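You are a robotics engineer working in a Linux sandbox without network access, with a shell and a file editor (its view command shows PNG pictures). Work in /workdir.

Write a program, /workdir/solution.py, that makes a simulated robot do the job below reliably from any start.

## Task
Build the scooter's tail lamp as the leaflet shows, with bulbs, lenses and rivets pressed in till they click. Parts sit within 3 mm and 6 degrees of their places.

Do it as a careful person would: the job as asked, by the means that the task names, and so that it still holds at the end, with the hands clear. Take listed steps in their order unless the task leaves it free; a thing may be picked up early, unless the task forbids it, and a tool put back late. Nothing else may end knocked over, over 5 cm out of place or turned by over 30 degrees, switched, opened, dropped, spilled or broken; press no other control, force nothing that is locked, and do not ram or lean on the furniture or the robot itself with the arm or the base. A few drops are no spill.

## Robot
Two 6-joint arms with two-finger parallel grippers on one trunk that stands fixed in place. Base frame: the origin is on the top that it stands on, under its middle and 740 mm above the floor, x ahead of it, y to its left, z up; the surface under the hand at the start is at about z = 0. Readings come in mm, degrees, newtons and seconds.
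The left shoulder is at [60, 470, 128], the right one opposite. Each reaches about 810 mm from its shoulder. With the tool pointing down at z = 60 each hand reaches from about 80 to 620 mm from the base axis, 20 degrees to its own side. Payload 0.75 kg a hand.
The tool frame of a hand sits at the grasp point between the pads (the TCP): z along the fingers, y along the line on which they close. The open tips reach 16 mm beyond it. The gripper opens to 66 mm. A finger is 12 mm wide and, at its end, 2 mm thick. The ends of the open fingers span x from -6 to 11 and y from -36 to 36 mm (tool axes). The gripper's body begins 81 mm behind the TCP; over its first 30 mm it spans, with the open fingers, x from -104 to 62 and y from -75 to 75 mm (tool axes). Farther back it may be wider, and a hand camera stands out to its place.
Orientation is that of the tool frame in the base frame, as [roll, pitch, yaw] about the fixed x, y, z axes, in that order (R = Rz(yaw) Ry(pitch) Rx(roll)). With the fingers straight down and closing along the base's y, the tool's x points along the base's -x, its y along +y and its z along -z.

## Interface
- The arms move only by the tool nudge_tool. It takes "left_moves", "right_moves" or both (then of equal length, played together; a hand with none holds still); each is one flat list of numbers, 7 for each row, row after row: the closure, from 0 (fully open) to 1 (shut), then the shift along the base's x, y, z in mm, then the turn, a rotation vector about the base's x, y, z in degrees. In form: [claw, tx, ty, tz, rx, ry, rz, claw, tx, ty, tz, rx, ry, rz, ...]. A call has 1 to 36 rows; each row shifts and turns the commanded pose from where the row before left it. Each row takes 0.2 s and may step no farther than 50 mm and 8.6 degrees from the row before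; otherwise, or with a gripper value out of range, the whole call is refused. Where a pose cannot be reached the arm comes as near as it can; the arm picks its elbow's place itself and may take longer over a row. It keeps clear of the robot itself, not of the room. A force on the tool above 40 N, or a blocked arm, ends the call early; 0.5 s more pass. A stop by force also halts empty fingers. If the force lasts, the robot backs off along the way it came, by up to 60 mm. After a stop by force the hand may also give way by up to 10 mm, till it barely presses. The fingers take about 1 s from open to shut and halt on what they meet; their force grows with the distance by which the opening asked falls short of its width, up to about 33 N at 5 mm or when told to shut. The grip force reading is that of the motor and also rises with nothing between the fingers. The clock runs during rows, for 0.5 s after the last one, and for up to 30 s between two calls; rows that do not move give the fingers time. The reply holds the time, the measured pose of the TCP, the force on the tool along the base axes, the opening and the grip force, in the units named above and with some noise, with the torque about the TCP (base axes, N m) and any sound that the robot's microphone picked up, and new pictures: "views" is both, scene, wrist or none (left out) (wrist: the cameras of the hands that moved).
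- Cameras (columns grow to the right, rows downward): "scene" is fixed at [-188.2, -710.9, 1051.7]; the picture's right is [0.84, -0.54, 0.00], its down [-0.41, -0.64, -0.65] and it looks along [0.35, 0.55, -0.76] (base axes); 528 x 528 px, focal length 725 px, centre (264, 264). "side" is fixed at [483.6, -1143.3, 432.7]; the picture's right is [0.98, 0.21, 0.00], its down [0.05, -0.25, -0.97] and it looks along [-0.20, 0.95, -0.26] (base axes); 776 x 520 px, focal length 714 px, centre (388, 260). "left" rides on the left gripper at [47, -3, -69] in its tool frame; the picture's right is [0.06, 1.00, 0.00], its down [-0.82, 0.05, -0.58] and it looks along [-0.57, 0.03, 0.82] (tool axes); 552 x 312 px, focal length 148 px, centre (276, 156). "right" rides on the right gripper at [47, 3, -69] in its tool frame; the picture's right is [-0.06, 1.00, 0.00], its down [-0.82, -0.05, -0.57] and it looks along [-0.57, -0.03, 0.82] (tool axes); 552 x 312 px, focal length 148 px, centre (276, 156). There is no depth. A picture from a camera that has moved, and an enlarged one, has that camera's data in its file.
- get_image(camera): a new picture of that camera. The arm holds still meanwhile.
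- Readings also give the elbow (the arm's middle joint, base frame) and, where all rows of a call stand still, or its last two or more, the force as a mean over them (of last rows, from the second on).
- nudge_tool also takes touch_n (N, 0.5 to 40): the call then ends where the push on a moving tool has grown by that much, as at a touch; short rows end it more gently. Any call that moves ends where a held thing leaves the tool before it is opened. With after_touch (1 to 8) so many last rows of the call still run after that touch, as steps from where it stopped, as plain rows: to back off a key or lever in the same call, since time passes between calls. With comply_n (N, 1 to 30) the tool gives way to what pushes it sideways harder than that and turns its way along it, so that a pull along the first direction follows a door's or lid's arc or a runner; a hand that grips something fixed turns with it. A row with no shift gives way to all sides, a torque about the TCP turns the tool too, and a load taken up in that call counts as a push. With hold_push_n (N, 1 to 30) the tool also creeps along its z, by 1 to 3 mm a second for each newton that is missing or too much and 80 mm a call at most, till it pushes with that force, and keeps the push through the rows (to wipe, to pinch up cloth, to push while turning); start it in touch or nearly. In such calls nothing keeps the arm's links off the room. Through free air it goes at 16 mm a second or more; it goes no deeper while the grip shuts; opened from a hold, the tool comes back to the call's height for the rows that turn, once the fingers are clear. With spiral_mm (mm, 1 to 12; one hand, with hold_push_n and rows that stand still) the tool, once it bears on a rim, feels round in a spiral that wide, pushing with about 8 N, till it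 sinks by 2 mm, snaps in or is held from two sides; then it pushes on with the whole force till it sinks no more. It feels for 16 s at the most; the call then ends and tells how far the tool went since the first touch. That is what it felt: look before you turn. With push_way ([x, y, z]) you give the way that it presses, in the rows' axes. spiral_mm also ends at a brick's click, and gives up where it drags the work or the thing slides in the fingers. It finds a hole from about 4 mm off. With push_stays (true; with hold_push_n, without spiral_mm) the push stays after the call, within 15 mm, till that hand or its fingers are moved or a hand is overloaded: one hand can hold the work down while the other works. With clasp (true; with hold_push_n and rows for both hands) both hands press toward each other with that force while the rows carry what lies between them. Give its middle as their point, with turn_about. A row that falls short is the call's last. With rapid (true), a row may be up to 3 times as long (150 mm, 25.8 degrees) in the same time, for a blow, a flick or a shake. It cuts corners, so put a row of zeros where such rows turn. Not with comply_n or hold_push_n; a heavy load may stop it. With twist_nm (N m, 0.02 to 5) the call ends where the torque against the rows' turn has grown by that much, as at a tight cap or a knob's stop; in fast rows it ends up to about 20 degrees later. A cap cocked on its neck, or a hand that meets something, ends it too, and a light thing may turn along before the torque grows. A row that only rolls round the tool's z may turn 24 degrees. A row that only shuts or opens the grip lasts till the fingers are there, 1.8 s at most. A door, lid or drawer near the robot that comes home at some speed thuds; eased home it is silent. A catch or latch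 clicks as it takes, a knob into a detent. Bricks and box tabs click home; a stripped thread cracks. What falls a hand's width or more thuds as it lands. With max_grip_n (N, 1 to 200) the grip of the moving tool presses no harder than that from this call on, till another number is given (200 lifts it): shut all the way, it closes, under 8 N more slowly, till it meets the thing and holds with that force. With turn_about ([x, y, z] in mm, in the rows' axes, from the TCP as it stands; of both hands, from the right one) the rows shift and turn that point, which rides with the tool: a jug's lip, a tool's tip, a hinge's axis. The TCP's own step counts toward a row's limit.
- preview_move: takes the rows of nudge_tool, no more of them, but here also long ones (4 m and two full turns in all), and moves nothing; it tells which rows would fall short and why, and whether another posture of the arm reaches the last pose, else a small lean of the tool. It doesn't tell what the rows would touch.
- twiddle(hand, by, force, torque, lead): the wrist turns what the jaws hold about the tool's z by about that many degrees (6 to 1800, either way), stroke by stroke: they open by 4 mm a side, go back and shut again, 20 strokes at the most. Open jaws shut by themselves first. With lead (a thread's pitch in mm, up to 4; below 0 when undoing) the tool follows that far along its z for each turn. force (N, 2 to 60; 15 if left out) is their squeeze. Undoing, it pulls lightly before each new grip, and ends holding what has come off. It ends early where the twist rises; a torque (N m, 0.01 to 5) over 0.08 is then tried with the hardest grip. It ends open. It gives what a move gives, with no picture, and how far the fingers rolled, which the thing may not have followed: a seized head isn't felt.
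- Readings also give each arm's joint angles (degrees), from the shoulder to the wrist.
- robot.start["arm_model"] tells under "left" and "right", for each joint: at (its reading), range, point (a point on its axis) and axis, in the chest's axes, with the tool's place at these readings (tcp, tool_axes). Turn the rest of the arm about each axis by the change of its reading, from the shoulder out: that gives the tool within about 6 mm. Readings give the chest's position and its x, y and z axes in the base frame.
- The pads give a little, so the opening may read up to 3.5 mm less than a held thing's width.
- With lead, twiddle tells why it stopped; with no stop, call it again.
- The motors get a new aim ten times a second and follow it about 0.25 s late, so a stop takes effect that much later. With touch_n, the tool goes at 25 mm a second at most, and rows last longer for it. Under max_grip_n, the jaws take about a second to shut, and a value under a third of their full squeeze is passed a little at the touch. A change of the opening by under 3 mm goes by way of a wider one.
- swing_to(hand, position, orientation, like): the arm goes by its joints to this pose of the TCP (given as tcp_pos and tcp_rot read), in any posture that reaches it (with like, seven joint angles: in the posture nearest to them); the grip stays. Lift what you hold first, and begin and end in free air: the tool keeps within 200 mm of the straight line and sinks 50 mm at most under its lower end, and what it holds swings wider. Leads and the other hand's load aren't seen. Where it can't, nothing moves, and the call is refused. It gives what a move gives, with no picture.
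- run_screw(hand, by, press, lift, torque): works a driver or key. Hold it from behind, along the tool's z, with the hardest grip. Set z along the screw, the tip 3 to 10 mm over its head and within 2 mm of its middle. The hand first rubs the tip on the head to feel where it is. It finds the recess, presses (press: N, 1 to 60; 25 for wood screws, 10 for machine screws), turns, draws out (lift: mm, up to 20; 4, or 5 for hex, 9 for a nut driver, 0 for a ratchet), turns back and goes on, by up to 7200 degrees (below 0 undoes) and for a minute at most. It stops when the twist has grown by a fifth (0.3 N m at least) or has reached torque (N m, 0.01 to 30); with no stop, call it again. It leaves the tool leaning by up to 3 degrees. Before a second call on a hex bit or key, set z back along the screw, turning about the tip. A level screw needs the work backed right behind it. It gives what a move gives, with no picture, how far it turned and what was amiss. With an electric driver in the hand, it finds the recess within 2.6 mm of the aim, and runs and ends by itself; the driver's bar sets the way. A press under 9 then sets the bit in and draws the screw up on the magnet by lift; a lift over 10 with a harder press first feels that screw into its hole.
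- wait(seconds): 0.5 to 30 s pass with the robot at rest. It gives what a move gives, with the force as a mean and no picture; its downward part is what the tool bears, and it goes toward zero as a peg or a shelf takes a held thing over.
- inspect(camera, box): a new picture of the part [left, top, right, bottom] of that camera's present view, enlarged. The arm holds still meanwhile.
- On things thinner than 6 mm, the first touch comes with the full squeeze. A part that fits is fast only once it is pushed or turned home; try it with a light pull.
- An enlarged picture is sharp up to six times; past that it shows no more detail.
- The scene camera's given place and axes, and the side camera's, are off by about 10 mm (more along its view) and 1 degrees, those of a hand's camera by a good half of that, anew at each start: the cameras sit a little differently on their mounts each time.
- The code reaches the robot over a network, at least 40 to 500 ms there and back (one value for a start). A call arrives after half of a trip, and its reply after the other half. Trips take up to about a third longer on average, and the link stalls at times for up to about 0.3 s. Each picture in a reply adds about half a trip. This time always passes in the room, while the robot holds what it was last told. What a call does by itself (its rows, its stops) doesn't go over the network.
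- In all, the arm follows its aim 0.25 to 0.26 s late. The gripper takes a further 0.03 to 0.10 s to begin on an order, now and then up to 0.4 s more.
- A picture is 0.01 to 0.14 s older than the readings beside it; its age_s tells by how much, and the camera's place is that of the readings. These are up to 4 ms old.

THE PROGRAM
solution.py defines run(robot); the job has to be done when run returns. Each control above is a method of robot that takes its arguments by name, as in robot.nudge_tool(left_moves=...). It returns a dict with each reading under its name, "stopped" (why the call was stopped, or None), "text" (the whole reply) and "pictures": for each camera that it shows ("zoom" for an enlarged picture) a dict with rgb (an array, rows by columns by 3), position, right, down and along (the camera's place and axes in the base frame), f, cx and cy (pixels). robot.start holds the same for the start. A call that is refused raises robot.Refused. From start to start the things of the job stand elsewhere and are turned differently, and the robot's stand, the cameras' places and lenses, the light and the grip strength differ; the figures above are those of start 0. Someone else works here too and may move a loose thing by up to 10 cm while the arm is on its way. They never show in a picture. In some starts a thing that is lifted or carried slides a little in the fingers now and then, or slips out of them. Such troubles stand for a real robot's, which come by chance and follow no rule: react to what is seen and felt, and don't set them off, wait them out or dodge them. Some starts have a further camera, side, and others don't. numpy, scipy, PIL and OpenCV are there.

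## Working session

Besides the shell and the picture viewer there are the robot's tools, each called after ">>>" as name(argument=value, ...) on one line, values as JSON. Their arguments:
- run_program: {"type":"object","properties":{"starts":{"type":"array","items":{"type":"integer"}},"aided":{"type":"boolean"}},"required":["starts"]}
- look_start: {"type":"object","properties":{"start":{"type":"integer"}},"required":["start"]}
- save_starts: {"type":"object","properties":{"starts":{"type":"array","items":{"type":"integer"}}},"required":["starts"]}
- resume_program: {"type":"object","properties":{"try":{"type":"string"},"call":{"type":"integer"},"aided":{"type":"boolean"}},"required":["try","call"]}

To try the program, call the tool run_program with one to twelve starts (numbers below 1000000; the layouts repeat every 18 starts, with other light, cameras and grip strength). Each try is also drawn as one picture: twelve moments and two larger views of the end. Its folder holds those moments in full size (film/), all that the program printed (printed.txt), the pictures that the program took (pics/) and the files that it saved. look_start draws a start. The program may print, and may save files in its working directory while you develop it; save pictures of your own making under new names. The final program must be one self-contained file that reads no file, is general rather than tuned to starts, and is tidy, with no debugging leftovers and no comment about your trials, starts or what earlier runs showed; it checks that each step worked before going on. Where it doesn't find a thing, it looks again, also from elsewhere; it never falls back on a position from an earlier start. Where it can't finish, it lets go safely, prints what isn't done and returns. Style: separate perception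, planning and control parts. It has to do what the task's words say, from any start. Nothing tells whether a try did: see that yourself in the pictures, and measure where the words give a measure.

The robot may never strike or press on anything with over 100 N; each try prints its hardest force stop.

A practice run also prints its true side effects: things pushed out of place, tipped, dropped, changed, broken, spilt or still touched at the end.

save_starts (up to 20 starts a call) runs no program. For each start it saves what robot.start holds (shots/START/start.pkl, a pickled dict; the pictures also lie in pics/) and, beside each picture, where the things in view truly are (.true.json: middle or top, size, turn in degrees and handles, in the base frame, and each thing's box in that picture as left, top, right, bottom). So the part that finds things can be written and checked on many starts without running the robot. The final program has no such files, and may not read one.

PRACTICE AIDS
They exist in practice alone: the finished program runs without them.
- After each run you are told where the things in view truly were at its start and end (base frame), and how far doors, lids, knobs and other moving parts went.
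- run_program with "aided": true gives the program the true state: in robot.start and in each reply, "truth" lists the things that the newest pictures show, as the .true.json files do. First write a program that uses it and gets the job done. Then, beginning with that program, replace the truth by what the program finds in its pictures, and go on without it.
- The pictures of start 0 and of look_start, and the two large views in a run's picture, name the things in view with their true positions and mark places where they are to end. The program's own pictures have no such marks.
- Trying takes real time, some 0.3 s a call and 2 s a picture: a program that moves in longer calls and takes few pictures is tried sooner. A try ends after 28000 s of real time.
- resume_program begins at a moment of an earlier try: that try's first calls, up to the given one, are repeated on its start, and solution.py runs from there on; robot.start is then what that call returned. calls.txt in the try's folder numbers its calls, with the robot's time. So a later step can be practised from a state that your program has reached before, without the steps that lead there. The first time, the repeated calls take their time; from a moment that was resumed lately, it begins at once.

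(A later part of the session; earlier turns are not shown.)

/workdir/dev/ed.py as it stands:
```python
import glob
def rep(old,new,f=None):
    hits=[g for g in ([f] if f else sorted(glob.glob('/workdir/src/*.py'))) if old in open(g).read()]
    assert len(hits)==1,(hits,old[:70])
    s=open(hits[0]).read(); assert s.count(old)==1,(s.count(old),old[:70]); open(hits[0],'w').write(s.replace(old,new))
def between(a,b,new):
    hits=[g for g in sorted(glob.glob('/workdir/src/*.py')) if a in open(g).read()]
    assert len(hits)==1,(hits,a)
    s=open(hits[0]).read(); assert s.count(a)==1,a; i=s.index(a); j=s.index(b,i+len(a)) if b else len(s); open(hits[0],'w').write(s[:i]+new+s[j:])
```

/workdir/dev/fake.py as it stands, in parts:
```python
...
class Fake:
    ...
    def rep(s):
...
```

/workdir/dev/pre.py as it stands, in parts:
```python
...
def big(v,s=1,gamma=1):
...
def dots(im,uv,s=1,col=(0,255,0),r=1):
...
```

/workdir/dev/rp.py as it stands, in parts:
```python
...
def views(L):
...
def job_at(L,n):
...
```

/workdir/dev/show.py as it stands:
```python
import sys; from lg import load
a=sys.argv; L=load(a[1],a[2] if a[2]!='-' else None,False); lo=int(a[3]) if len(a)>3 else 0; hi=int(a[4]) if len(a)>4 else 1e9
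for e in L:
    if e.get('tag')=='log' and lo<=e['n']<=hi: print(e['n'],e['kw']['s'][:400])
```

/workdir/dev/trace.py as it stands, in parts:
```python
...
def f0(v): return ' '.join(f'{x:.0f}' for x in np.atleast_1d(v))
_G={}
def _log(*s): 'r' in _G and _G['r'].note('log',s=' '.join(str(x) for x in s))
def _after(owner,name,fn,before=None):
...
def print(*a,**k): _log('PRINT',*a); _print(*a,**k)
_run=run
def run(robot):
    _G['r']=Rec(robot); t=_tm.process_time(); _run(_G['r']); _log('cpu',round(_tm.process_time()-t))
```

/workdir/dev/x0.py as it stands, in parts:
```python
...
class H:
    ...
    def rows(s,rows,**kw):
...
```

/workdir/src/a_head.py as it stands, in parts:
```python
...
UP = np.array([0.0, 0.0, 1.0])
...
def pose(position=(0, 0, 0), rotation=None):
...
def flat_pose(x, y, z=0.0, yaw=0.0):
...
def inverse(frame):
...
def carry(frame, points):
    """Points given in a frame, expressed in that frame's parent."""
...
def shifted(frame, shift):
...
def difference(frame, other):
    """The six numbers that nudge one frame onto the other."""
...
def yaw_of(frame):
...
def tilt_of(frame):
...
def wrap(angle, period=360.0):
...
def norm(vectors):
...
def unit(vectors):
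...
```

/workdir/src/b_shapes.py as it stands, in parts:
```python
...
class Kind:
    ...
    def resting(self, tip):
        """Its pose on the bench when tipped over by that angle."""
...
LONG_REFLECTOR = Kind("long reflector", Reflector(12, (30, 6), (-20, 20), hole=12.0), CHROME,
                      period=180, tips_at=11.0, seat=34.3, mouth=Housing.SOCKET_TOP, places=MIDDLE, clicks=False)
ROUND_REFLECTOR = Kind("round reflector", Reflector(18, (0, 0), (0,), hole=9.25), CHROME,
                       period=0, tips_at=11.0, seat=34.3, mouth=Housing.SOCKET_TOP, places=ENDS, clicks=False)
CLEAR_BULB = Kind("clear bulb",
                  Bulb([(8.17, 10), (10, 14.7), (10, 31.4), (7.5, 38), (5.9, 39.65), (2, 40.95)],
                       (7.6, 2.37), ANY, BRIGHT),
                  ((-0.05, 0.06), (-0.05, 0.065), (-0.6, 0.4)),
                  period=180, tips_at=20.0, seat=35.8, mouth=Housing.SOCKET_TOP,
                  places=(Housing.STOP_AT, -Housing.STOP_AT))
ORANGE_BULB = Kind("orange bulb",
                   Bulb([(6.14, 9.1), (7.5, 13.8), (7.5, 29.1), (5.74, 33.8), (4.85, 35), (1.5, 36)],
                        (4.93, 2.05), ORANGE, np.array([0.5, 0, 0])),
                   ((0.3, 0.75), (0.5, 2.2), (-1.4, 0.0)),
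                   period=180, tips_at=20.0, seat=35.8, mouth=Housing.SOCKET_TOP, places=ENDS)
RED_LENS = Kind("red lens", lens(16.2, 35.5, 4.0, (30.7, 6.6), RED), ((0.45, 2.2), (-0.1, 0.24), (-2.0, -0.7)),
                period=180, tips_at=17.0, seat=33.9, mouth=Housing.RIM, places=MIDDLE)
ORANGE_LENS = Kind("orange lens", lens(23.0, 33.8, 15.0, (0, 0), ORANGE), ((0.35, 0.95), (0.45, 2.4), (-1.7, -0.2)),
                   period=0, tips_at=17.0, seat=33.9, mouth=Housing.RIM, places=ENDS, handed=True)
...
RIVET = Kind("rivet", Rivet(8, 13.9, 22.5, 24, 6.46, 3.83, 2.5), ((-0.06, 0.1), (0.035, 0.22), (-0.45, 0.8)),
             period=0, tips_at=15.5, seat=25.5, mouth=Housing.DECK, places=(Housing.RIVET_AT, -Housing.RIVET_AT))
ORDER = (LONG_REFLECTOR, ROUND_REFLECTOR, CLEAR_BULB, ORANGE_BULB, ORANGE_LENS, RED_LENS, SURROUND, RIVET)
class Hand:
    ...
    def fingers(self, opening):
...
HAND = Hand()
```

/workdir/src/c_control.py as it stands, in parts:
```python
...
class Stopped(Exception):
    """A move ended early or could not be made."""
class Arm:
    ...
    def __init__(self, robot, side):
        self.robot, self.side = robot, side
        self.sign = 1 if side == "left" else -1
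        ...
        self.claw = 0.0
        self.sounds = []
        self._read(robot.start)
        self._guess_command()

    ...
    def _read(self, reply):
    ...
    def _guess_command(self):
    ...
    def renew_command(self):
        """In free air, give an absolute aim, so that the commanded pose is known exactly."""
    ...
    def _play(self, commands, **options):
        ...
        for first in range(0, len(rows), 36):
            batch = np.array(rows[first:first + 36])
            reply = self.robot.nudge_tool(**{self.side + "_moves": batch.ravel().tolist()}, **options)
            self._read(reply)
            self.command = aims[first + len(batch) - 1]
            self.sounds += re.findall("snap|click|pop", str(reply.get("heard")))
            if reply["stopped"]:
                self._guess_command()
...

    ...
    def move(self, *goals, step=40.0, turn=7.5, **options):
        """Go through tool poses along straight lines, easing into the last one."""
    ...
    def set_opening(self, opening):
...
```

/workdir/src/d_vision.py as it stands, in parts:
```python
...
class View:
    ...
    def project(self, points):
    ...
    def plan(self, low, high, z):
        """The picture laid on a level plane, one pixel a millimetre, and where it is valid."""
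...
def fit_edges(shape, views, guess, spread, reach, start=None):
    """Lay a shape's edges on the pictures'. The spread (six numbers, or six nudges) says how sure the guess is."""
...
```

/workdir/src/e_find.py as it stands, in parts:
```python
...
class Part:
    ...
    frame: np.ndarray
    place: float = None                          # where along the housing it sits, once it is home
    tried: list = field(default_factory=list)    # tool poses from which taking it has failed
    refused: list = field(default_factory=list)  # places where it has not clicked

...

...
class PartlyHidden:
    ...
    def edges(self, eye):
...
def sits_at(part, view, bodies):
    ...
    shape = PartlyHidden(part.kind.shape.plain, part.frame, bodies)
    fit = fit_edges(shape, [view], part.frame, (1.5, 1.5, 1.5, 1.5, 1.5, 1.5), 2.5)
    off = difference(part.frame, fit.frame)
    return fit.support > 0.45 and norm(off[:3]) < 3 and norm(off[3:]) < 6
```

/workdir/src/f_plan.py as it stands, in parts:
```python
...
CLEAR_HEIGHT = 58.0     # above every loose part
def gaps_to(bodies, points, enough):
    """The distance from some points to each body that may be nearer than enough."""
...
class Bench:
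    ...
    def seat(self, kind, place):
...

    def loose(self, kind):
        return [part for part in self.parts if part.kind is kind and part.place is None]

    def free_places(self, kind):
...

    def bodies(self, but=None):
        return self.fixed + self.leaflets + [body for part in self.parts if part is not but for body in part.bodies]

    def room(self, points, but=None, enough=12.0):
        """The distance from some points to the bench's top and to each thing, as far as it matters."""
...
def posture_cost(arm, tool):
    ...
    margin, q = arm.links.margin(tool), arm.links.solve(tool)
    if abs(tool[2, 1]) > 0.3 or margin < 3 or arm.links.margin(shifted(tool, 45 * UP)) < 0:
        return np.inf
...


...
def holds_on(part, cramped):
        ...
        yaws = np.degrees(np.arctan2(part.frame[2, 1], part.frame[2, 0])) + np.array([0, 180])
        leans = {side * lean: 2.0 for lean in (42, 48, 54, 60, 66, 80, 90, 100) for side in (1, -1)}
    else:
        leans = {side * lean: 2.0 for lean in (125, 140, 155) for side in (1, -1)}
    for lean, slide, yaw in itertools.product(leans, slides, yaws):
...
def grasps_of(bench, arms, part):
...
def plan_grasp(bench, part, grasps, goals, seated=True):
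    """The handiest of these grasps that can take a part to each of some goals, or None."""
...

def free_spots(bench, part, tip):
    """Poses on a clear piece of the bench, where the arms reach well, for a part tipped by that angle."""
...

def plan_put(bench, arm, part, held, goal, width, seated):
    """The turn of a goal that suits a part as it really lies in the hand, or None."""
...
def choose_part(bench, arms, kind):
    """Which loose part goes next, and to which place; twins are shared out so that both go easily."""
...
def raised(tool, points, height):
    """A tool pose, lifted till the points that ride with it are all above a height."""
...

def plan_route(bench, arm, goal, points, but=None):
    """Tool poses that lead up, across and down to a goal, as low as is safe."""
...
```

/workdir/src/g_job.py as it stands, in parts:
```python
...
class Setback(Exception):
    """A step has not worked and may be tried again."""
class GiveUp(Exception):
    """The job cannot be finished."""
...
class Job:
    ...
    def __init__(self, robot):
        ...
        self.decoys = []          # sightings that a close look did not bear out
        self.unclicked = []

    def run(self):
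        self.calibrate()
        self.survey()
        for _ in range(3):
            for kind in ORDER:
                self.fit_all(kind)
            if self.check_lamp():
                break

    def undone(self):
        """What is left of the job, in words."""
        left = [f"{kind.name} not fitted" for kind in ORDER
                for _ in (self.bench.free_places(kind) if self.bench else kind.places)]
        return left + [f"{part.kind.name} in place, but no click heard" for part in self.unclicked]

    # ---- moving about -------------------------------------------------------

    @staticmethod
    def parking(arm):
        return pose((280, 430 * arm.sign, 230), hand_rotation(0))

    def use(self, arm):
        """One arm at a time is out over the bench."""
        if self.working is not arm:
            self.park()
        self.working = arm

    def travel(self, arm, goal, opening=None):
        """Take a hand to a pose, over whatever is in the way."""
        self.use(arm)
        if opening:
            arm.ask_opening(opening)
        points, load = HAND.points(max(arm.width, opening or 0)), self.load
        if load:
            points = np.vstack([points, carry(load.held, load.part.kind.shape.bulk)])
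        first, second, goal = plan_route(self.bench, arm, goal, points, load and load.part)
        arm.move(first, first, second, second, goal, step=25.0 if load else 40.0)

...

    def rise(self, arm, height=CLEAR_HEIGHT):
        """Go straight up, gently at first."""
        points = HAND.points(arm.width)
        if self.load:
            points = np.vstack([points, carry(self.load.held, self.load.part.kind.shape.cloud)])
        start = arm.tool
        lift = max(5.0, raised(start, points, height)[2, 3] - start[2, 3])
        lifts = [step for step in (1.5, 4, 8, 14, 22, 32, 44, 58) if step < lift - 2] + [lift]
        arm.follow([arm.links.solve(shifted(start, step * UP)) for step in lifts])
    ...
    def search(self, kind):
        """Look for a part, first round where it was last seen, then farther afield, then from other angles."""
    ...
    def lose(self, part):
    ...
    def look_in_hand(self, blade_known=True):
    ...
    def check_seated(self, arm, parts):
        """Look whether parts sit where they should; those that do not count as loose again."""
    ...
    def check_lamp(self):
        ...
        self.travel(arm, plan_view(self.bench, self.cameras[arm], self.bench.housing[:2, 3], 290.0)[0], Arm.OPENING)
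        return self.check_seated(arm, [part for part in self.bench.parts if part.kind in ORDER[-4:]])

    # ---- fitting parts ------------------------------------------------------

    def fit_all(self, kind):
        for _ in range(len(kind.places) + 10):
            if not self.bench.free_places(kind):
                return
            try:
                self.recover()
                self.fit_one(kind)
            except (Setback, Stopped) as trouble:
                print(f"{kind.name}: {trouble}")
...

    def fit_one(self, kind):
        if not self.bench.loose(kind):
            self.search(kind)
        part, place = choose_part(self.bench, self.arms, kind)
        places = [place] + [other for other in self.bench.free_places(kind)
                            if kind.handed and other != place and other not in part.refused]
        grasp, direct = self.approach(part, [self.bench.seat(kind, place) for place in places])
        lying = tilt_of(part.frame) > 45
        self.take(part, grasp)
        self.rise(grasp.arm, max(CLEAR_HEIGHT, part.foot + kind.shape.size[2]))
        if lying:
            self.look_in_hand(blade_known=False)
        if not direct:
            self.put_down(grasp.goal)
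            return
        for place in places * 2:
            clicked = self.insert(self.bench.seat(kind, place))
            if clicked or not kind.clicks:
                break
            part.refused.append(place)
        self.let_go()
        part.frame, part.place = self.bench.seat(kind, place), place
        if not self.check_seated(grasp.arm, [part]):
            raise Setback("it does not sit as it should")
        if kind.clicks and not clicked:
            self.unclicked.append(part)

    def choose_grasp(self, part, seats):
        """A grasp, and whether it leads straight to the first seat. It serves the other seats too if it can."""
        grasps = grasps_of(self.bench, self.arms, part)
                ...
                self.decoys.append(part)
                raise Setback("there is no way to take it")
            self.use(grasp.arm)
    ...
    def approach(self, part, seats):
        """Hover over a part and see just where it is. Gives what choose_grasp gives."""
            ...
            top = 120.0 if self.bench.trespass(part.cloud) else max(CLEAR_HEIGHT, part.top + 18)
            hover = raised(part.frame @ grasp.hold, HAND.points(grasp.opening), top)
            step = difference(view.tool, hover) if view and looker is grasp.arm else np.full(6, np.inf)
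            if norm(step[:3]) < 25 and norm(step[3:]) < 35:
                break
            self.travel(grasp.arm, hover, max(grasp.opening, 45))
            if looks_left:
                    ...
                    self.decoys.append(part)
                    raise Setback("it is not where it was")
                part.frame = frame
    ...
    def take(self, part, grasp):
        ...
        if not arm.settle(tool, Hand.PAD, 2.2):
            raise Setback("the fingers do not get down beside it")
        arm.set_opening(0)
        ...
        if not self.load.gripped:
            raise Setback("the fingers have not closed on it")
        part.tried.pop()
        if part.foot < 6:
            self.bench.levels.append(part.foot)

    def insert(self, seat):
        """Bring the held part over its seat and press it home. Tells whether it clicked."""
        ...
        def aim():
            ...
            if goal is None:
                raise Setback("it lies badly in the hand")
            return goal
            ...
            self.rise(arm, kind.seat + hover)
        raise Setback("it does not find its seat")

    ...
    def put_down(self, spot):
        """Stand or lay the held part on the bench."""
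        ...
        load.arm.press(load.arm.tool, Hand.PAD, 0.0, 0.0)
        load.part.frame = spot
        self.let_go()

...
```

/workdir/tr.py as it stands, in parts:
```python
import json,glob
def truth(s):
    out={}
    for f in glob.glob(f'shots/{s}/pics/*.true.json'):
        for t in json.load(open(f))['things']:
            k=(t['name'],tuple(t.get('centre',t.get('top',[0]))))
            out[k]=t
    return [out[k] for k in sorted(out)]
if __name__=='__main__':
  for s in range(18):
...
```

```bash
cd /workdir && cp -r src src_run17 && cat > dev/e1.py <<'E'
from ed import *
# ---- control: remember where pops were heard
rep('''        self.sounds = []
        self._read(robot.start)''','''        self.sounds = []
        self.pops = []                  # tool poses between which something came loose
        self._read(robot.start)''')
rep('''            batch = np.array(rows[first:first + 36])
''','''            batch, before = np.array(rows[first:first + 36]), self.tool
''')
rep('''            self.sounds += re.findall("snap|click|pop", str(reply.get("heard")))
''','''            heard = re.findall("snap|click|pop", str(reply.get("heard")))
            self.sounds += heard
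            if "pop" in heard:
                self.pops += [before, self.tool]
''')
# ---- perception
rep('''    place: float = None                          # where along the housing it sits, once it is home
''','''    place: float = None                          # where along the housing it sits, once it is home
    clicked: bool = False
''')
between('''    fit = fit_edges(shape, [view], part.frame, (1.5, 1.5, 1.5, 1.5, 1.5, 1.5), 2.5)''',None,
'''    fit = fit_edges(shape, [view], part.frame, (1.5, 1.5, 1.5, 1.5, 1.5, 1.5), 2.5)
    off, sight = Part(part.kind, fit.frame).centre - part.centre, part.centre - view.eye
    return (fit.support > 0.45 and norm(np.cross(off, unit(sight))) < 3
            and abs(off @ unit(sight)) < 2 + norm(sight) / 50 and norm(difference(part.frame, fit.frame)[3:]) < 6)


''')
# ---- planning
rep('''    def loose(self, kind):''','''    def is_at(self, part, place):
        """Whether a part, as it was last seen, is in that seat."""
        off, kind = inverse(self.seat(part.kind, place)) @ part.frame, part.kind
        turn = wrap(yaw_of(off), kind.period) if kind.oblong else 0.0
        return norm(off[:3, 3] * (1, 1, 0.6)) < 3 and tilt_of(off) < 5 and abs(turn) < 5

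    def next_kind(self):
        return next((kind for kind in ORDER if self.free_places(kind)), None)

    def loose(self, kind):''')
rep('''    def bodies(self, but=None):
        return self.fixed + self.leaflets + [body for part in self.parts if part is not but for body in part.bodies]
''','''    def part_bodies(self, but=None):
        return [body for part in self.parts if part is not but for body in part.bodies]

    def bodies(self, but=None):
        return self.fixed + self.leaflets + self.part_bodies(but)
''')
rep("if abs(tool[2, 1]) > 0.3 or","if abs(tool[2, 1]) > 0.6 or")
rep('''        leans = {side * lean: 2.0 for lean in (42, 48, 54, 60, 66, 80, 90, 100) for side in (1, -1)}''',
    '''        leans = {side * lean: 2.0 for lean in (24, 30, 36, 42, 48, 54, 60, 66, 80, 90, 100) for side in (1, -1)}''')
rep("for lean in (125, 140, 155) for","for lean in range(128, 165, 6) for")
between('def free_spots(','def plan_put(','''def free_spots(bench, part):
    """Poses for a part on a clear piece of the bench, where the arms reach well.

    One that is upside down is turned only so far that it will sink onto its side.
    """
    tilt, middle = tilt_of(part.frame), bench.housing[:2, 3] * (1, 0)
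    tip = 0 if tilt < 45 else 90 if tilt < 135 else 102
    spots = [np.array([x, y]) for x in range(130, 441, 30) for y in range(-150, 151, 30)]
    for gap in (45.0, 25.0, 10.0):
        for x, y in sorted(spots, key=lambda spot: norm((spot - middle) * (0.5, 1))):
            for yaw in range(0, 360, 30) if tip else (90,):
                frame = flat_pose(x, y, bench.level, yaw) @ part.kind.resting(tip)
                if bench.room(carry(frame, part.kind.shape.bulk), part, gap)[1:].min(initial=gap) >= gap:
                    yield frame


def plan_shift(bench, arms, part, grasps, seat):
    """The handiest way to put a part down elsewhere, so that it can be taken to its seat from there."""
    plans = []
    for spot in itertools.islice(free_spots(bench, part), 48):
        grasp, moved = plan_grasp(bench, part, grasps, [spot], False), replace(part, frame=spot, tried=[])
        if grasp:
            later = copy.copy(bench)
            later.parts = [moved if other is part else other for other in bench.parts]
            onward = plan_grasp(later, moved, grasps_of(later, arms, moved), [seat])
            plans.append((grasp.cost + (onward.cost if onward else 100), grasp))
        if sum(cost < 100 for cost, _ in plans) > 3:
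            break
    return min(plans, key=lambda plan: plan[0])[1] if plans else None


''')
rep('''def plan_route(''','''def raised_clear(bench, tool, points, height, but=None):
    """A raised tool pose in which no part is next to the points, nor between the fingers."""
    points = np.vstack([points, *HAND.fingers(0)])
    tool = raised(tool, points, height)
    while gaps_to(bench.part_bodies(but), carry(tool, points), 8.0).min(initial=8.0) < 8:
        tool = shifted(tool, 5 * UP)
    return tool


def plan_route(''')
# ---- job
rep('''        self.unclicked = []
''','''        self.knocks = 0
''')
between('''    def run(self):''','''    # ---- moving about''','''    def run(self):
        self.attempt(self.calibrate)
        self.attempt(self.survey)
        for _ in range(40):
            self.heed_pops()
            if not self.bench.next_kind():
                self.attempt(self.check_lamp)
            kind = self.bench.next_kind()
            if not kind:
                return
            self.attempt(self.fit_one, kind)
        raise GiveUp("the parts do not stay in their places")

    def attempt(self, step, *arguments):
        """Do a step, again and again if there are setbacks."""
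        for _ in range(10):
            try:
                self.recover()
                return step(*arguments)
            except (Setback, Stopped) as trouble:
                print(f"Setback: {trouble}")
                self.knocks += isinstance(trouble, Stopped) and (not self.load or self.load.gripped)
            if self.knocks > 3:
                raise GiveUp("the arm keeps meeting something")
        raise GiveUp("a step has failed ten times over")

    def undone(self):
        """What is left of the job, in words."""
        if not self.bench:
            return ["no part fitted"]
        return ([f"{kind.name} not fitted" for kind in ORDER for _ in self.bench.free_places(kind)]
                + [f"{part.kind.name} in place, but no click heard" for part in self.bench.parts
                   if part.place is not None and part.kind.clicks and not part.clicked])

''')
rep('''        points, load = HAND.points(max(arm.width, opening or 0)), self.load
        if load:
            points = np.vstack([points, carry(load.held, load.part.kind.shape.bulk)])
        first, second, goal = plan_route(self.bench, arm, goal, points, load and load.part)
''','''        points, load = self.riding_points(max(arm.width, opening or 0)), self.load
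        first, second, goal = plan_route(self.bench, arm, goal, points, load and load.part)
''')
rep('''    def travel(self''','''    def riding_points(self, opening):
        """Points on the hand and on what it holds, in the tool's frame."""
        held = [carry(self.load.held, self.load.part.kind.shape.bulk)] if self.load else []
        return np.vstack([HAND.points(opening), *held])

    def travel(self''')
between('''    def rise(self''','''        lifts = [''','''    def rise(self, arm, height=CLEAR_HEIGHT):
        """Go straight up, gently at first, till the hand is clear of all parts."""
        start, load = arm.tool, self.load
        clear = raised_clear(self.bench, start, self.riding_points(arm.width), height, load and load.part)
        lift = max(5.0, (clear - start)[2, 3])
''')
rep('''        return self.check_seated(arm, [part for part in self.bench.parts if part.kind in ORDER[-4:]])
''','''        self.check_seated(arm, [part for part in self.bench.parts if part.kind in ORDER[-4:]])

    def heed_pops(self):
        """After a pop, the part that was nearest to the hand counts as loose again."""
        for arm in self.arms:
            fast = [part for part in self.bench.parts if part.clicked]
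            if arm.pops and fast:
                hand = np.vstack([carry(tool, HAND.points(0)) for tool in arm.pops])
                part = min(fast, key=lambda other: gaps_to(other.bodies, hand, 1000.0).min())
                part.place, part.clicked = None, False
            arm.pops.clear()
''')
between('''    def fit_all(self''','''    def choose_grasp''','''    def fit_one(self, kind):
        """Fit a part of that kind, or move it to where it can be taken to its seat from."""
        if not self.bench.loose(kind):
            self.search(kind)
        part, place = choose_part(self.bench, self.arms, kind)
        places = [place] + [other for other in self.bench.free_places(kind)
                            if kind.handed and other != place and other not in part.refused]
        grasp, direct = self.approach(part, [self.bench.seat(kind, place) for place in places])
        if self.bench.is_at(part, place) and part.clicked == kind.clicks:
            part.frame, part.place = self.bench.seat(kind, place), place
            return
        self.take(part, grasp)
        self.rise(grasp.arm, max(CLEAR_HEIGHT, part.foot + kind.shape.size[2]))
        if tilt_of(part.frame) > 45:
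            self.look_in_hand(blade_known=False)
        if not direct:
            self.put_down(grasp.goal)
            return
        for place in places * 2:
            clicked = self.insert(self.bench.seat(kind, place)) and kind.clicks
            if clicked == kind.clicks:
                break
            part.refused.append(place)
        part.place, part.clicked = place, clicked
        self.let_go(self.bench.seat(kind, place))
        if not self.check_seated(grasp.arm, [part]):
            raise Setback(f"the {kind.name} does not sit as it should")

''')
rep('Setback("there is no way to take it")','Setback(f"there is no way to take the {part.kind.name}")')
rep('Setback("it is not where it was")','Setback(f"the {part.kind.name} is not where it was")')
rep('Setback("the fingers do not get down beside it")','Setback(f"the fingers do not get down beside the {part.kind.name}")')
rep('Setback("the fingers have not closed on it")','Setback(f"the fingers have not closed on the {part.kind.name}")')
rep('Setback("it lies badly in the hand")','Setback(f"the {kind.name} lies badly in the hand")')
rep('Setback("it does not find its seat")','Setback(f"the {kind.name} does not find its seat")')
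rep('''            hover = raised(part.frame @ grasp.hold, HAND.points(grasp.opening), top)
''','''            opening = max(grasp.opening, 45)
            hover = raised_clear(self.bench, part.frame @ grasp.hold, HAND.points(opening), top)
''')
rep("self.travel(grasp.arm, hover, max(grasp.opening, 45))","self.travel(grasp.arm, hover, opening)")
rep('''        part.tried.pop()
''','''        part.tried.pop()
        part.clicked = False
''')
between('''        load.part.frame = spot
''','''def run(robot)''','''        self.let_go(spot)

    def let_go(self, frame):
        """Leave the held part in that pose."""
        load, self.load = self.load, None
        load.part.frame = frame
        if load.part.kind.clicks:
            load.arm.pops.clear()       # those were its own
        load.arm.set_opening(load.width + 6)
        self.rise(load.arm, max(CLEAR_HEIGHT, load.part.top + 18))

    def recover(self):
        """After a setback: get the hand empty and clear, and its command known."""
        arm, load = self.working, self.load
        if not arm:
            return
        if load and not load.gripped:
            self.let_go(load.frame)
            self.lose(load.part)
        clear = raised_clear(self.bench, arm.tool, self.riding_points(arm.width), CLEAR_HEIGHT, load and load.part)
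        if (clear - arm.tool)[2, 3] > 5 or not arm.command_known:
            self.rise(arm, 90.0)
        if not arm.command_known:
            arm.renew_command()
        if self.load:
            spots = (plan_put(self.bench, arm, load.part, load.held, spot, load.width, False)
                     for spot in itertools.islice(free_spots(self.bench, load.part), 48))
            self.put_down(next((spot for spot in spots if spot is not None), load.part.frame))


''')
E
./py dev/e1.py && sed -i 's/^_after(Job,.put_down.*$/_after(Job,"put_down",None,lambda j,s:_log("PUTDOWN",f0(s[:3,3]),f0(tilt_of(s)),f0(yaw_of(s))))/' dev/trace.py && ./build && cat dev/fake.py | head -40
```

```text
from pre import *
import solution as S
class Fake:
    class Refused(Exception): pass
    def __init__(s,n,aided=True):
        from tr import truth
        s.start=pickle.load(open(f'shots/{n}/start.pkl','rb')); s.start['truth']=truth(n); s.r=dict(s.start); s.r['stopped']=None; s.r['text']=''
        s.T={k:S.pose(s.start[k+'_tcp_pos'],S.Rotation.from_euler('xyz',s.start[k+'_tcp_rot'],degrees=True).as_matrix()) for k in('left','right')}
        s.M={k:S.inverse(s.T[k])@S.HandCamera.given_pose(s.start['pictures'][k]) for k in s.T}
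    def pic(s,k):
        p=dict(s.start['pictures'][k])
        if k in s.T: C=s.T[k]@s.M[k]; p.update(position=C[:3,3],right=C[:3,0],down=C[:3,1],along=C[:3,2])
        return p
    def rep(s):
        r=dict(s.r)
        for k,T in s.T.items(): r[k+'_tcp_pos']=T[:3,3]; r[k+'_tcp_rot']=S.Rotation.from_matrix(T[:3,:3]).as_euler('xyz',degrees=True)
        r['pictures']={k:s.pic(k) for k in s.T}; return r
    def nudge_tool(s,**kw):
        json.dumps(kw)
        for k in s.T:
            for row in np.reshape(kw.get(k+'_moves',[]),(-1,7)): s.T[k]=S.pose(s.T[k][:3,3]+row[1:4],S.rot(row[4:])@s.T[k][:3,:3])
        return s.rep()
    def preview_move(s,**kw): json.dumps(kw); return s.rep()
    def swing_to(s,**kw): return s.rep()
    def wait(s,**kw): return s.rep()
    def inspect(s,camera,box): json.dumps(box); return dict(pictures=dict(zoom=s.pic(camera)))
if __name__=='__main__':
    import os
    def cal(robot,arms,cams):
        c=S.Calibration(cams); c.housing=S.flat_pose(265,-40,0,90); return c
    S.calibrate=cal; F=Fake(int(sys.argv[1])); os.chdir('/tmp'); S.run(F); print('ran')
```

```bash
cd /workdir && cat > dev/drop.py <<'E'
# dev only: let parts fall on purpose, to practise the recovery
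_DROPS={CLEAR_BULB:2,ORANGE_BULB:2,RIVET:2,ROUND_REFLECTOR:1,LONG_REFLECTOR:1,ORANGE_LENS:1,RED_LENS:1}
_SHARE=0.0
_ins=Job.insert
def _insert(j,seat):
    l=j.load; k=l.part.kind; key=(k,len(j.bench.free_places(k)))
    if _DROPS.get(k,0)>0 and key not in _G:
        _DROPS[k]-=1; _G[key]=1
        if _SHARE:
            way=(seat-l.frame)[:3,3]*(1,1,0); rng=np.random.default_rng(int(abs(way[0])*1000))
            j.travel(l.arm,raised_clear(j.bench,shifted(l.arm.tool,way*_SHARE+np.r_[rng.normal(0,12,2),0]),j.riding_points(l.arm.width),58,l.part))
        _log('DROP',k.name,f0(l.frame[:3,3]))
        l.arm.set_opening(l.width+12); l.arm.set_opening(l.width+12)
        if _SHARE: l.arm.move(shifted(l.arm.tool,40*UP))
        l.arm.set_opening(0); l.arm._guess_command()
        raise Stopped('dev drop')
    return _ins(j,seat)
Job.insert=_insert
_att=Job.attempt
def _attempt(j,step,*a):
    _G['searches']=0
    try: return _att(j,step,*a)
    except GiveUp as e:
        if not a: raise
        _log('SKIP',a[0].name,e); j.knocks=0; j.recover(); k=a[0]
        for p in j.bench.loose(k)[:len(j.bench.loose(k))-len(j.bench.free_places(k))+1]: j.bench.parts.remove(p); j.bench.fixed+=p.bodies
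        j.bench.parts.append(Part(k,flat_pose(0,0,-500),j.bench.free_places(k)[0]))
Job.attempt=_attempt
def _cnt(j,k):
    _G['searches']+=1
    if _G['searches']>3: raise GiveUp('dev: enough searching')
_after(Job,'search',None,_cnt)
Job.check_lamp=lambda j:None
E
DRY=1 ./py dev/dry.py 1 9 15 && cat > dev/t2.py <<'E'
from rp import *
L=load('17','44',False); rng=np.random.default_rng(0)
for kind,n,tip in ((RIVET,276,180),(RIVET,276,90),(CLEAR_BULB,130,90),(ORANGE_BULB,180,90),(ORANGE_LENS,215,90),(ROUND_REFLECTOR,100,180)):
  out=[]
  for i in range(7):
    j=job_at(L,n); b=j.bench
    b.parts=[p for p in b.parts if p.place is not None or p.kind is not kind]
    while True:
        p=Part(kind,flat_pose(rng.uniform(70,480),rng.uniform(-340,300),0,rng.uniform(0,360))@kind.resting(tip)@flat_pose(0,0,0,rng.uniform(0,180)))
        if b.room(p.cloud)[1:].min(initial=9)>1: break
    b.parts.append(p); t=time.time()
    G=grasps_of(b,j.arms,p); seat=b.seat(kind,b.free_places(kind)[0]); g=plan_grasp(b,p,G,[seat]); d='D'
    if not g: g=plan_shift(b,j.arms,p,G,seat); d='S'
    out.append(f'{d}{g.arm.side[0]}{180-tilt_of(g.hold):.0f}:{g.cost:.0f}({time.time()-t:.0f}s)' if g else f'None{len(G)}')
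  print(kind.name,tip,*out)
E
./py dev/t2.py
```

```text
The tail lamp is built.
1 ['r10:4.9', 'l10:4.7', 'r10:5.4', 'r10:8.0', 'r10:8.1', 'r10:7.9', 'r0:8.4', 'l20:5.0', 'r20:3.9', 'r10:5.5', 'l20:10.8', 'r10:9.0', 'r20:22.2', 'cpu 53']
The tail lamp is built.
9 ['r20:15.1', 'r10:4.7', 'r10:4.9', 'r10:8.1', 'r10:21.1', 'r10:7.8', 'r10:8.1', 'l20:5.0', 'l20:3.3', 'r30:11.9', 'r10:8.5', 'r10:7.3', 'l20:8.0', 'cpu 30']
The tail lamp is built.
15 ['l10:5.0', 'l10:4.7', 'r10:4.9', 'r0:9.3', 'r10:16.7', 'r10:7.8', 'r10:7.8', 'l20:4.2', 'l30:4.7', 'l20:4.1', 'r10:7.7', 'l20:7.4', 'r10:8.3', 'cpu 27']
rivet 180 Sr140:11(12s) Sl128:21(11s) Sl128:21(12s) Sr140:11(9s) Sr140:13(15s) Sr140:11(11s) Sr140:12(12s)
rivet 90 Sl80:12(8s) Sl80:10(7s) Dl36:15(1s) None0 Dl48:15(0s) Dl48:15(0s) Sr100:9(7s)
clear bulb 90 Dl54:15(0s) Dr36:19(0s) Dl66:21(0s) Dr48:15(0s) Dl42:25(0s) Dl36:17(0s) Sr90:11(1s)
orange bulb 90 Sl100:10(1s) Dr60:15(0s) Dr48:13(0s) Sl100:14(1s) Dr42:21(0s) Dr66:26(0s) Dl54:21(0s)
orange lens 90 Dr80:14(0s) Dr60:13(0s) Dr60:11(0s) Dr80:10(0s) Sl100:5(3s) Dr54:12(0s) Dl54:21(0s)
round reflector 180 Sl128:10(3s) Sl128:10(3s) Sr128:11(3s) Sr128:11(3s) Sl128:13(3s) Sl128:11(3s) Sl128:10(2s)
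```

```bash
cd /workdir && ./build dev/drop.py && ./py -c "import solution"
```

```text
(no output)
```

>>> run_program(starts=[44,47,49,52])

```text
start 44: the program ran to its end; ended at 1256 s after 574 calls; force stops 0; side effects: none; picture: runs/018_start44/film.png
truly, at the start (base frame, mm): long reflector middle [175.0, 111.0, 10.0], turned -132.0 degrees; round reflector middle [244.0, 225.0, 10.0], turned -149.0 degrees; round reflector middle [324.0, 180.0, 10.0], turned 100.0 degrees; black lamp surround middle [492.0, -58.0, 7.0], turned -96.0 degrees; clear stop bulb middle [426.0, -335.0, 21.0], turned 86.0 degrees; clear stop bulb middle [132.0, -72.0, 21.0], turned 50.0 degrees; orange indicator bulb middle [397.0, -184.0, 19.0], turned -177.0 degrees; orange indicator bulb middle [185.0, -119.0, 19.0], turned 5.0 degrees; red lens middle [329.0, 76.0, 24.0], turned 33.0 degrees; orange lens middle [392.0, 211.0, 24.0], turned -119.0 degrees; orange lens middle [494.0, 146.0, 24.0], turned -2.0 degrees; push rivet middle [345.0, -129.0, 12.0], turned -31.0 degrees; push rivet middle [84.0, -209.0, 12.0], turned 100.0 degrees; bulb board middle [303.0, -255.0, 10.0], turned -90.0 degrees; large lapped valve middle [274.0, -405.0, 40.0], turned -90.0 degrees; hollow dowel middle [225.0, -405.0, 18.0], turned -90.0 degrees
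truly, at the end (base frame, mm): long reflector middle [263.0, -40.0, 44.0], turned -90.0 degrees; round reflector middle [264.0, -116.0, 44.0], turned -134.0 degrees; round reflector middle [263.0, 37.0, 44.0], turned 85.0 degrees; black lamp surround middle [263.0, -40.0, 41.0], turned -90.0 degrees; clear stop bulb middle [263.0, -20.0, 57.0], turned 91.0 degrees; clear stop bulb middle [263.0, -60.0, 57.0], turned 90.0 degrees; orange indicator bulb middle [263.0, -116.0, 55.0], turned -90.0 degrees; red lens middle [263.0, -40.0, 58.0], turned 90.0 degrees; orange lens middle [263.0, 36.0, 58.0], turned -137.0 degrees; orange lens middle [263.0, -116.0, 58.0], turned -47.0 degrees; push rivet middle [263.0, 77.0, 37.0], turned 133.0 degrees; push rivet middle [263.0, -157.0, 37.0], turned 100.0 degrees; large lapped valve middle [274.0, -405.0, 40.0], turned -90.0 degrees; small lapped valve middle [274.0, -465.0, 40.0], turned -90.0 degrees; piston box middle [275.0, 460.0, 25.0], turned -86.0 degrees; valve block middle [249.0, -435.0, 16.0], turned -90.0 degrees
truly, parts that move: brown carton back top flap turns from 90 (shut) to 0 (open) degrees: 0 at the start, 0 to 0 on the way, 0 at the end
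Setback: dev drop
Setback: the long reflector is not where it was
Setback: dev drop
Setback: dev drop
Setback: dev drop
Setback: dev drop
Setback: dev drop
Setback: dev drop
Setback: dev drop
Setback: dev drop
Setback: dev drop
Setback: the rivet is not where it was
Setback: the rivet is not where it was
The tail lamp is built.

start 47: the program ran to its end; ended at 1830 s after 1113 calls; force stops 1, the hardest at 44 N; side effects: tl bulb1 broken; picture: runs/018_start47/film.png
truly, at the start (base frame, mm): long reflector middle [173.0, 50.0, 10.0], turned 0.0 degrees; round reflector middle [310.0, 105.0, 10.0], turned 13.0 degrees; round reflector middle [256.0, 238.0, 10.0], turned 115.0 degrees; black lamp surround middle [475.0, -10.0, 7.0], turned -94.0 degrees; clear stop bulb middle [140.0, -65.0, 21.0], turned -19.0 degrees; clear stop bulb middle [380.0, -190.0, 21.0], turned 34.0 degrees; orange indicator bulb middle [401.0, -34.0, 19.0], turned 36.0 degrees; orange indicator bulb middle [490.0, -198.0, 19.0], turned 139.0 degrees; red lens middle [522.0, -269.0, 24.0], turned 169.0 degrees; orange lens middle [388.0, -105.0, 24.0], turned 73.0 degrees; orange lens middle [327.0, 312.0, 24.0], turned 18.0 degrees; push rivet middle [363.0, 14.0, 12.0], turned -49.0 degrees; push rivet middle [181.0, -161.0, 12.0], turned -45.0 degrees; bulb board middle [303.0, -255.0, 10.0], turned -90.0 degrees; large lapped valve middle [274.0, -405.0, 40.0], turned -90.0 degrees; tail lamp leaflet middle [639.0, 2.0, 133.0], turned -87.0 degrees
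truly, at the end (base frame, mm): long reflector middle [263.0, -40.0, 44.0], turned -90.0 degrees; round reflector middle [263.0, 36.0, 44.0], turned 59.0 degrees; round reflector middle [264.0, -116.0, 44.0], turned 57.0 degrees; black lamp surround middle [263.0, -40.0, 41.0], turned -90.0 degrees; clear stop bulb middle [263.0, -60.0, 57.0], turned -90.0 degrees; orange indicator bulb middle [401.0, -34.0, 19.0], turned 36.0 degrees; orange indicator bulb middle [490.0, -198.0, 19.0], turned 139.0 degrees; red lens middle [522.0, -269.0, 24.0], turned 169.0 degrees; orange lens middle [388.0, -105.0, 24.0], turned 73.0 degrees; orange lens middle [263.0, 36.0, 58.0], turned 144.0 degrees; push rivet middle [383.0, 24.0, 8.0], turned -65.0 degrees; push rivet middle [263.0, -157.0, 37.0], turned 64.0 degrees; large lapped valve middle [274.0, -405.0, 40.0], turned -90.0 degrees; small lapped valve middle [274.0, -465.0, 40.0], turned -90.0 degrees; piston box middle [275.0, 460.0, 25.0], turned -86.0 degrees; valve block middle [249.0, -435.0, 16.0], turned -90.0 degrees
truly, parts that move: brown carton right bottom flap turns from 90 (shut) to 0 (open) degrees: -0 at the start, -0 to -0 on the way, -0 at the end
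Setback: dev drop
Setback: dev drop
Setback: dev drop
Setback: dev drop
Setback: the clear bulb is not where it was
Setback: the orange bulb is not where it was
Setback: the orange bulb is not where it was
Setback: the orange bulb is not where it was
Setback: the orange bulb is not where it was
Setback: the orange bulb is not where it was
Setback: the orange bulb is not where it was
Setback: the orange bulb is not where it was
Setback: the orange bulb is not where it was
Setback: the orange lens is not where it was
Setback: dev drop
Setback: the red lens is not where it was
Setback: the surround is not where it was
Setback: stopped in row 2 (right hand): the force on the tool passed its limit at 44 N (the readings are from after the stop); the commanded pose is now the measured one
Setback: dev drop
Setback: the fingers do not get down beside the rivet
Setback: the fingers do not get down beside the rivet
Setback: the fingers do not get down beside the rivet
Setback: the fingers do not get down beside the rivet
Setback: the fingers do not get down beside the rivet
Setback: the fingers do not get down beside the rivet
Setback: the fingers do not get down beside the rivet
Setback: the fingers do not get down beside the rivet
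Setback: the fingers do not get down beside the rivet
Setback: dev drop
Not done: clear bulb in place, but no click heard; orange bulb in place, but no click heard; orange bulb in place, but no click heard; orange lens in place, but no click heard; red lens in place, but no click heard; rivet in place, but no click heard

start 49: the program ran to its end; ended at 1958 s after 839 calls; force stops 0; side effects: none; picture: runs/018_start49/film.png
truly, at the start (base frame, mm): long reflector middle [358.0, -67.0, 10.0], turned -34.0 degrees; round reflector middle [195.0, 54.0, 10.0], turned -68.0 degrees; round reflector middle [284.0, 264.0, 10.0], turned 93.0 degrees; black lamp surround middle [470.0, -22.0, 7.0], turned -95.0 degrees; clear stop bulb middle [153.0, -96.0, 21.0], turned -38.0 degrees; clear stop bulb middle [417.0, -321.0, 21.0], turned 17.0 degrees; orange indicator bulb middle [458.0, -323.0, 19.0], turned -13.0 degrees; orange indicator bulb middle [425.0, -208.0, 19.0], turned -30.0 degrees; red lens middle [366.0, 113.0, 24.0], turned 101.0 degrees; orange lens middle [131.0, 155.0, 24.0], turned 175.0 degrees; orange lens middle [195.0, 237.0, 24.0], turned -84.0 degrees; push rivet middle [223.0, -160.0, 12.0], turned -39.0 degrees; push rivet middle [270.0, 140.0, 12.0], turned -9.0 degrees; bulb board middle [304.0, -255.0, 10.0], turned -90.0 degrees; large lapped valve middle [274.0, -405.0, 40.0], turned -90.0 degrees; hollow dowel middle [225.0, -405.0, 18.0], turned -90.0 degrees
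truly, at the end (base frame, mm): long reflector middle [263.0, -40.0, 44.0], turned -89.0 degrees; round reflector middle [263.0, 36.0, 44.0], turned -83.0 degrees; round reflector middle [264.0, -116.0, 44.0], turned 94.0 degrees; black lamp surround middle [263.0, -40.0, 41.0], turned -90.0 degrees; clear stop bulb middle [263.0, -60.0, 57.0], turned -90.0 degrees; clear stop bulb middle [407.0, -298.0, 10.0], turned 19.0 degrees; orange indicator bulb middle [263.0, -116.0, 55.0], turned -90.0 degrees; orange indicator bulb middle [263.0, 36.0, 55.0], turned 90.0 degrees; red lens middle [132.0, -12.0, 24.0], turned 91.0 degrees; orange lens middle [263.0, 36.0, 58.0], turned 146.0 degrees; orange lens middle [263.0, -115.0, 58.0], turned -128.0 degrees; push rivet middle [263.0, -157.0, 37.0], turned 22.0 degrees; push rivet middle [263.0, 77.0, 37.0], turned -38.0 degrees; large lapped valve middle [274.0, -405.0, 40.0], turned -90.0 degrees; small lapped valve middle [274.0, -465.0, 40.0], turned -90.0 degrees; piston box middle [275.0, 460.0, 25.0], turned -86.0 degrees
truly, parts that move: brown carton right top flap turns from 90 (shut) to 0 (open) degrees: -0 at the start, -0 to -0 on the way, -0 at the end
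Setback: dev drop
Setback: dev drop
Setback: dev drop
Setback: the fingers do not get down beside the clear bulb
Setback: the fingers do not get down beside the clear bulb
Setback: the fingers do not get down beside the clear bulb
Setback: the fingers do not get down beside the clear bulb
Setback: the fingers do not get down beside the clear bulb
Setback: the fingers do not get down beside the clear bulb
Setback: the fingers do not get down beside the clear bulb
Setback: the fingers do not get down beside the clear bulb
Setback: the fingers do not get down beside the clear bulb
Setback: the fingers do not get down beside the clear bulb
Setback: dev drop
Setback: dev drop
Setback: dev drop
Setback: dev drop
Setback: the red lens does not find its seat
Setback: the red lens does not find its seat
Setback: the red lens does not find its seat
Setback: the red lens does not find its seat
Setback: the red lens does not find its seat
Setback: the red lens does not find its seat
Setback: the red lens does not find its seat
Setback: the red lens does not find its seat
Setback: the red lens is not where it was
Setback: dev drop
Setback: dev drop
Not done: clear bulb in place, but no click heard; red lens in place, but no click heard

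start 52: the program ran to its end; ended at 1052 s after 476 calls; force stops 2, the hardest at 43 N; side effects: none; picture: runs/018_start52/film.png
truly, at the start (base frame, mm): long reflector middle [340.0, -71.0, 10.0], turned -4.0 degrees; round reflector middle [326.0, 260.0, 10.0], turned -18.0 degrees; round reflector middle [129.0, -11.0, 10.0], turned 139.0 degrees; black lamp surround middle [461.0, -195.0, 7.0], turned 96.0 degrees; clear stop bulb middle [142.0, -81.0, 21.0], turned 60.0 degrees; clear stop bulb middle [172.0, -142.0, 21.0], turned -49.0 degrees; orange indicator bulb middle [104.0, -182.0, 19.0], turned 95.0 degrees; orange indicator bulb middle [129.0, -290.0, 19.0], turned 84.0 degrees; red lens middle [426.0, 197.0, 24.0], turned 10.0 degrees; orange lens middle [183.0, 242.0, 24.0], turned 155.0 degrees; orange lens middle [412.0, 109.0, 24.0], turned 91.0 degrees; push rivet middle [188.0, -228.0, 12.0], turned 81.0 degrees; push rivet middle [229.0, -150.0, 12.0], turned 42.0 degrees; bulb board middle [303.0, -255.0, 10.0], turned -90.0 degrees; large lapped valve middle [274.0, -405.0, 40.0], turned -90.0 degrees; red rubber seal middle [380.0, -433.0, 14.0], turned -90.0 degrees
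truly, at the end (base frame, mm): long reflector middle [263.0, -40.0, 44.0], turned 90.0 degrees; round reflector middle [263.0, -116.0, 44.0], turned 25.0 degrees; round reflector middle [263.0, 35.0, 44.0], turned 94.0 degrees; black lamp surround middle [403.0, -189.0, 7.0], turned 96.0 degrees; clear stop bulb middle [263.0, -20.0, 57.0], turned -90.0 degrees; clear stop bulb middle [263.0, -60.0, 57.0], turned -90.0 degrees; orange indicator bulb middle [366.0, 5.0, 7.0], turned 2.0 degrees; orange indicator bulb middle [263.0, -116.0, 55.0], turned 90.0 degrees; red lens middle [426.0, 197.0, 24.0], turned 10.0 degrees; orange lens middle [183.0, 242.0, 24.0], turned 155.0 degrees; orange lens middle [412.0, 109.0, 24.0], turned 91.0 degrees; push rivet middle [188.0, -228.0, 12.0], turned 81.0 degrees; push rivet middle [229.0, -150.0, 12.0], turned 42.0 degrees; large lapped valve middle [274.0, -405.0, 40.0], turned -90.0 degrees; small lapped valve middle [274.0, -465.0, 40.0], turned -90.0 degrees; piston box middle [275.0, 460.0, 25.0], turned -86.0 degrees
truly, parts that move: brown carton right top flap turns from 90 (shut) to 0 (open) degrees: -0 at the start, -0 to -0 on the way, -0 at the end
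Setback: dev drop
Setback: dev drop
Setback: the fingers do not get down beside the round reflector
Setback: dev drop
Setback: dev drop
Setback: dev drop
Setback: dev drop
Setback: the orange bulb does not find its seat
Setback: the orange bulb lies badly in the hand
Setback: the orange bulb lies badly in the hand
Setback: the orange bulb lies badly in the hand
Setback: the orange bulb lies badly in the hand
Setback: the orange bulb lies badly in the hand
Setback: the orange bulb lies badly in the hand
Setback: stopped in row 18 (right hand): the force on the tool passed its limit at 43 N (the readings are from after the stop); the commanded pose is now the measured one
Setback: the orange bulb lies badly in the hand
Cannot finish: stopped in row 16 (right hand): the force on the tool passed its limit at 42 N (the readings are from after the stop); the commanded pose is now the measured one
Not done: orange bulb not fitted; orange lens not fitted; orange lens not fitted; red lens not fitted; surround not fitted; rivet not fitted; rivet not fitted
```

```bash
cd /workdir && ./py dev/show.py 18 47 150 330 | cut -c1-190 | head -40
```

```text
150 sits round reflector sup 0.83/0.83/0.83#1
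150 == clear bulb
153 locate -0.7 0.8 0.7 0.0 0.0 34.2 z 0.1 like 1.00 sup 1.00/1.00/0.57#14
155 took right 380 -192 21 lean 10 cost 7.9 w 18.0
156 DROP clear bulb 380 -192 58
159 PRINT Setback: dev drop
163 == clear bulb
165 locate -1.4 -0.0 2.0 0.0 0.0 161.7 z 0.8 like 1.00 sup 0.98/0.98/0.93#14
167 took right 140 -67 21 lean 10 cost 8.2 w 18.5
170 inhand 0.2 0.0 -0.2 0.6 -0.3 0.1 sup 0.93/0.93/0.83#2
175 pressed clear bulb err -0.3 0.5 -0.1 u -20 uv 0.5 0.3 right ['snap']
178 sits clear bulb sup 0.90/0.90/0.90#1
178 == clear bulb
182 find 2 views want 1 got 1 [('clear bulb', '381 -192 19', '0', '0.75')]
184 locate -1.5 -0.1 1.1 0.0 -0.0 27.9 z 0.1 like 1.00 sup 0.98/0.98/0.60#14
186 took right 380 -192 21 lean 10 cost 7.9 w 18.5
187 DROP clear bulb 381 -192 58
190 PRINT Setback: dev drop
194 == clear bulb
198 find 2 views want 1 got 1 [('clear bulb', '378 -186 8', '90', '0.93')]
200 locate 1.0 2.5 1.0 -0.5 -1.2 104.7 z 10.4 like 0.82 sup 0.86/0.86/0.79#14
202 took right 377 -186 10 lean 90 cost 6.3 w 18.2
204 inhand -1.2 0.2 0.6 -66.9 -2.1 -0.5 sup 0.78/0.90/0.61#13
204 PUTDOWN 110 0 11 90 -90
206 inhand -0.2 -0.2 0.7 3.0 -1.9 0.2 sup 0.74/0.81/0.81#2
216 == clear bulb
219 locate None sup 0.10/0.14/0.10#7
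219 PRINT Setback: the clear bulb is not where it was
219 == clear bulb
223 find 2 views want 2 got 1 [('rivet', '211 -199 8', '90', '0.73')]
233 find 4 views want 1 got 0 []
261 find 13 views want 1 got 0 []
289 find 13 views want 1 got 0 []
318 find 13 views want 1 got 0 []
318 SKIP clear bulb no clear bulb is to be seen
318 == orange bulb
320 locate None sup 0.00/0.00/0.00#7
320 PRINT Setback: the orange bulb is not where it was
320 == orange bulb
322 locate None sup 0.00/0.00/0.00#7
```

```bash
cd /workdir && ./py dev/rp.py 18 47 204 222 | cut -c1-170; cat > dev/vw.py <<'E'
"""vw.py RUN START n n n ...: logged views with their fits"""
from rp import *
a=sys.argv; L=load(a[1],a[2]); V={v.n:v for v in views(L)}; ims=[]
for n in map(int,a[3:]):
    v=V[n]; im=big(v,1,.8)
    for f in v.fits:
        sh=BYNAME[f['kind']].shape
        for F,col in ((f['guess'],(255,0,0)),(f['frame'],(0,255,0))):
            if F is not None and (col[1] or f['frame'] is None): dots(im,v.project(carry(F,sh.edges(carry(inverse(F),v.eye)).points)),1,col,.8)
    im=cv2.resize(im,(552,312)); cv2.putText(im,str(n),(2,14),0,.5,(0,255,255)); ims.append(im)
if len(ims)%2: ims.append(ims[0]*0)
cv2.imwrite('v/a.png',np.vstack([np.hstack(ims[i:i+2]) for i in range(0,len(ims),2)]))
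E
./py dev/vw.py 18 47 200 204 206 219 221 320
```

```text
204     inhand -1.2 0.2 0.6 -66.9 -2.1 -0.5 sup 0.78/0.90/0.61#13
204     PUTDOWN 110 0 11 90 -90
205 r 29 sum [-244.9  126.3  -35. ] pad [226.2 -82.4 105.2] w 18.2 F [-2. -7. -1.] q [ 69.  58.  37.  -5. 125.  16.]  
206     inhand -0.2 -0.2 0.7 3.0 -1.9 0.2 sup 0.74/0.81/0.81#2
207 r 36 sum [ -0.2   4.3 -19.3] pad [250.9 -88.8 109.9] w 18.2 F [ 1.  1. -1.] q [ 64.  58.  35.  -1. 125.   0.]  
208 r 36 sum [104.7 -19.6  74.1] pad [259.  -91.3 114.6] w 18.2 F [ 0.  1. -2.] q [ 62.  58.  34.   0. 126.  -6.]  
209 r 36 sum [-23.4  17.4 -19.9] pad [237.  -80.1 106.6] w 18.2 F [-1. -4. -0.] q [ 66.  59.  34.  -2. 125.   9.]  
210 r 36 sum [-26.1   6.6 -21.8] pad [210.9 -75.   84.2] w 18.2 F [ 1. -1.  1.] q [ 71.  61.  37.  -5. 125.  24.]  
211 r 36 sum [-26.6  -0.7 -20.4] pad [185.  -76.4  64. ] w 18.2 F [1. 1. 1.] q [ 75.  63.  38.  -8. 125.  40.]  
212 r 36 sum [-24.8  -3.3 -18.3] pad [161.1 -81.7  46.9] w 18.2 F [-0. -2.  1.] q [ 80.  65.  41. -10. 126.  55.]  
213 r 11 sum [-3.8 -0.4  0.9] pad [155.1 -84.4  40.9] w 18.2 F [ 1.  5. -2.] q [ 81.  66.  43. -11. 125.  59.]  
214 r 4 sum [ 26.9 -28.3  28.1] pad [ 181.1 -109.4   68.6] w 18.2 F [ 2.  5. -1.] q [ 78.  52.  59. -14. 113.  39.]  
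215 r 3 sum [0. 0. 0.] pad [ 181.3 -109.1   68.4] w 26.2 F [ 1.  5. -1.] q [ 78.  52.  59. -14. 113.  39.]  
216 r 6 sum [ 25.  -25.6  32.5] pad [ 208.8 -133.3  104.5] w 26.2 F [ 0.  3. -0.] q [ 74.  38.  70. -14. 104.  17.] crash 
216     == clear bulb
217 r 18 sum [ 100.  -328.1  146.2] pad [ 307.9 -457.1  249. ] w 66.0 F [ 2. -0.  0.] q [ -4. -13.  98.  10.  90. -21.]  
218 l 32 sum [-148.3 -438.7 -155. ] pad [137.4  -0.1  66.8] w 44.9 F [ 0.  1. -1.] q [-71.  46.  63. -24.  83. 116.]  
219     locate None sup 0.10/0.14/0.10#7
219     PRINT Setback: the clear bulb is not where it was
219     == clear bulb
220 l 31 sum [-33.4   2.7 196.9] pad [102.6   4.  259.5] w 65.8 F [ 0. -0. -1.] q [-83.  38.  34.  -3. 108. -85.]  
222 l 9 sum [116.9  13.7   0.5] pad [220.5  18.4 259.5] w 65.8 F [ 2. -4.  2.] q [-69.  40.  31.  -3. 107. -71.]  
```

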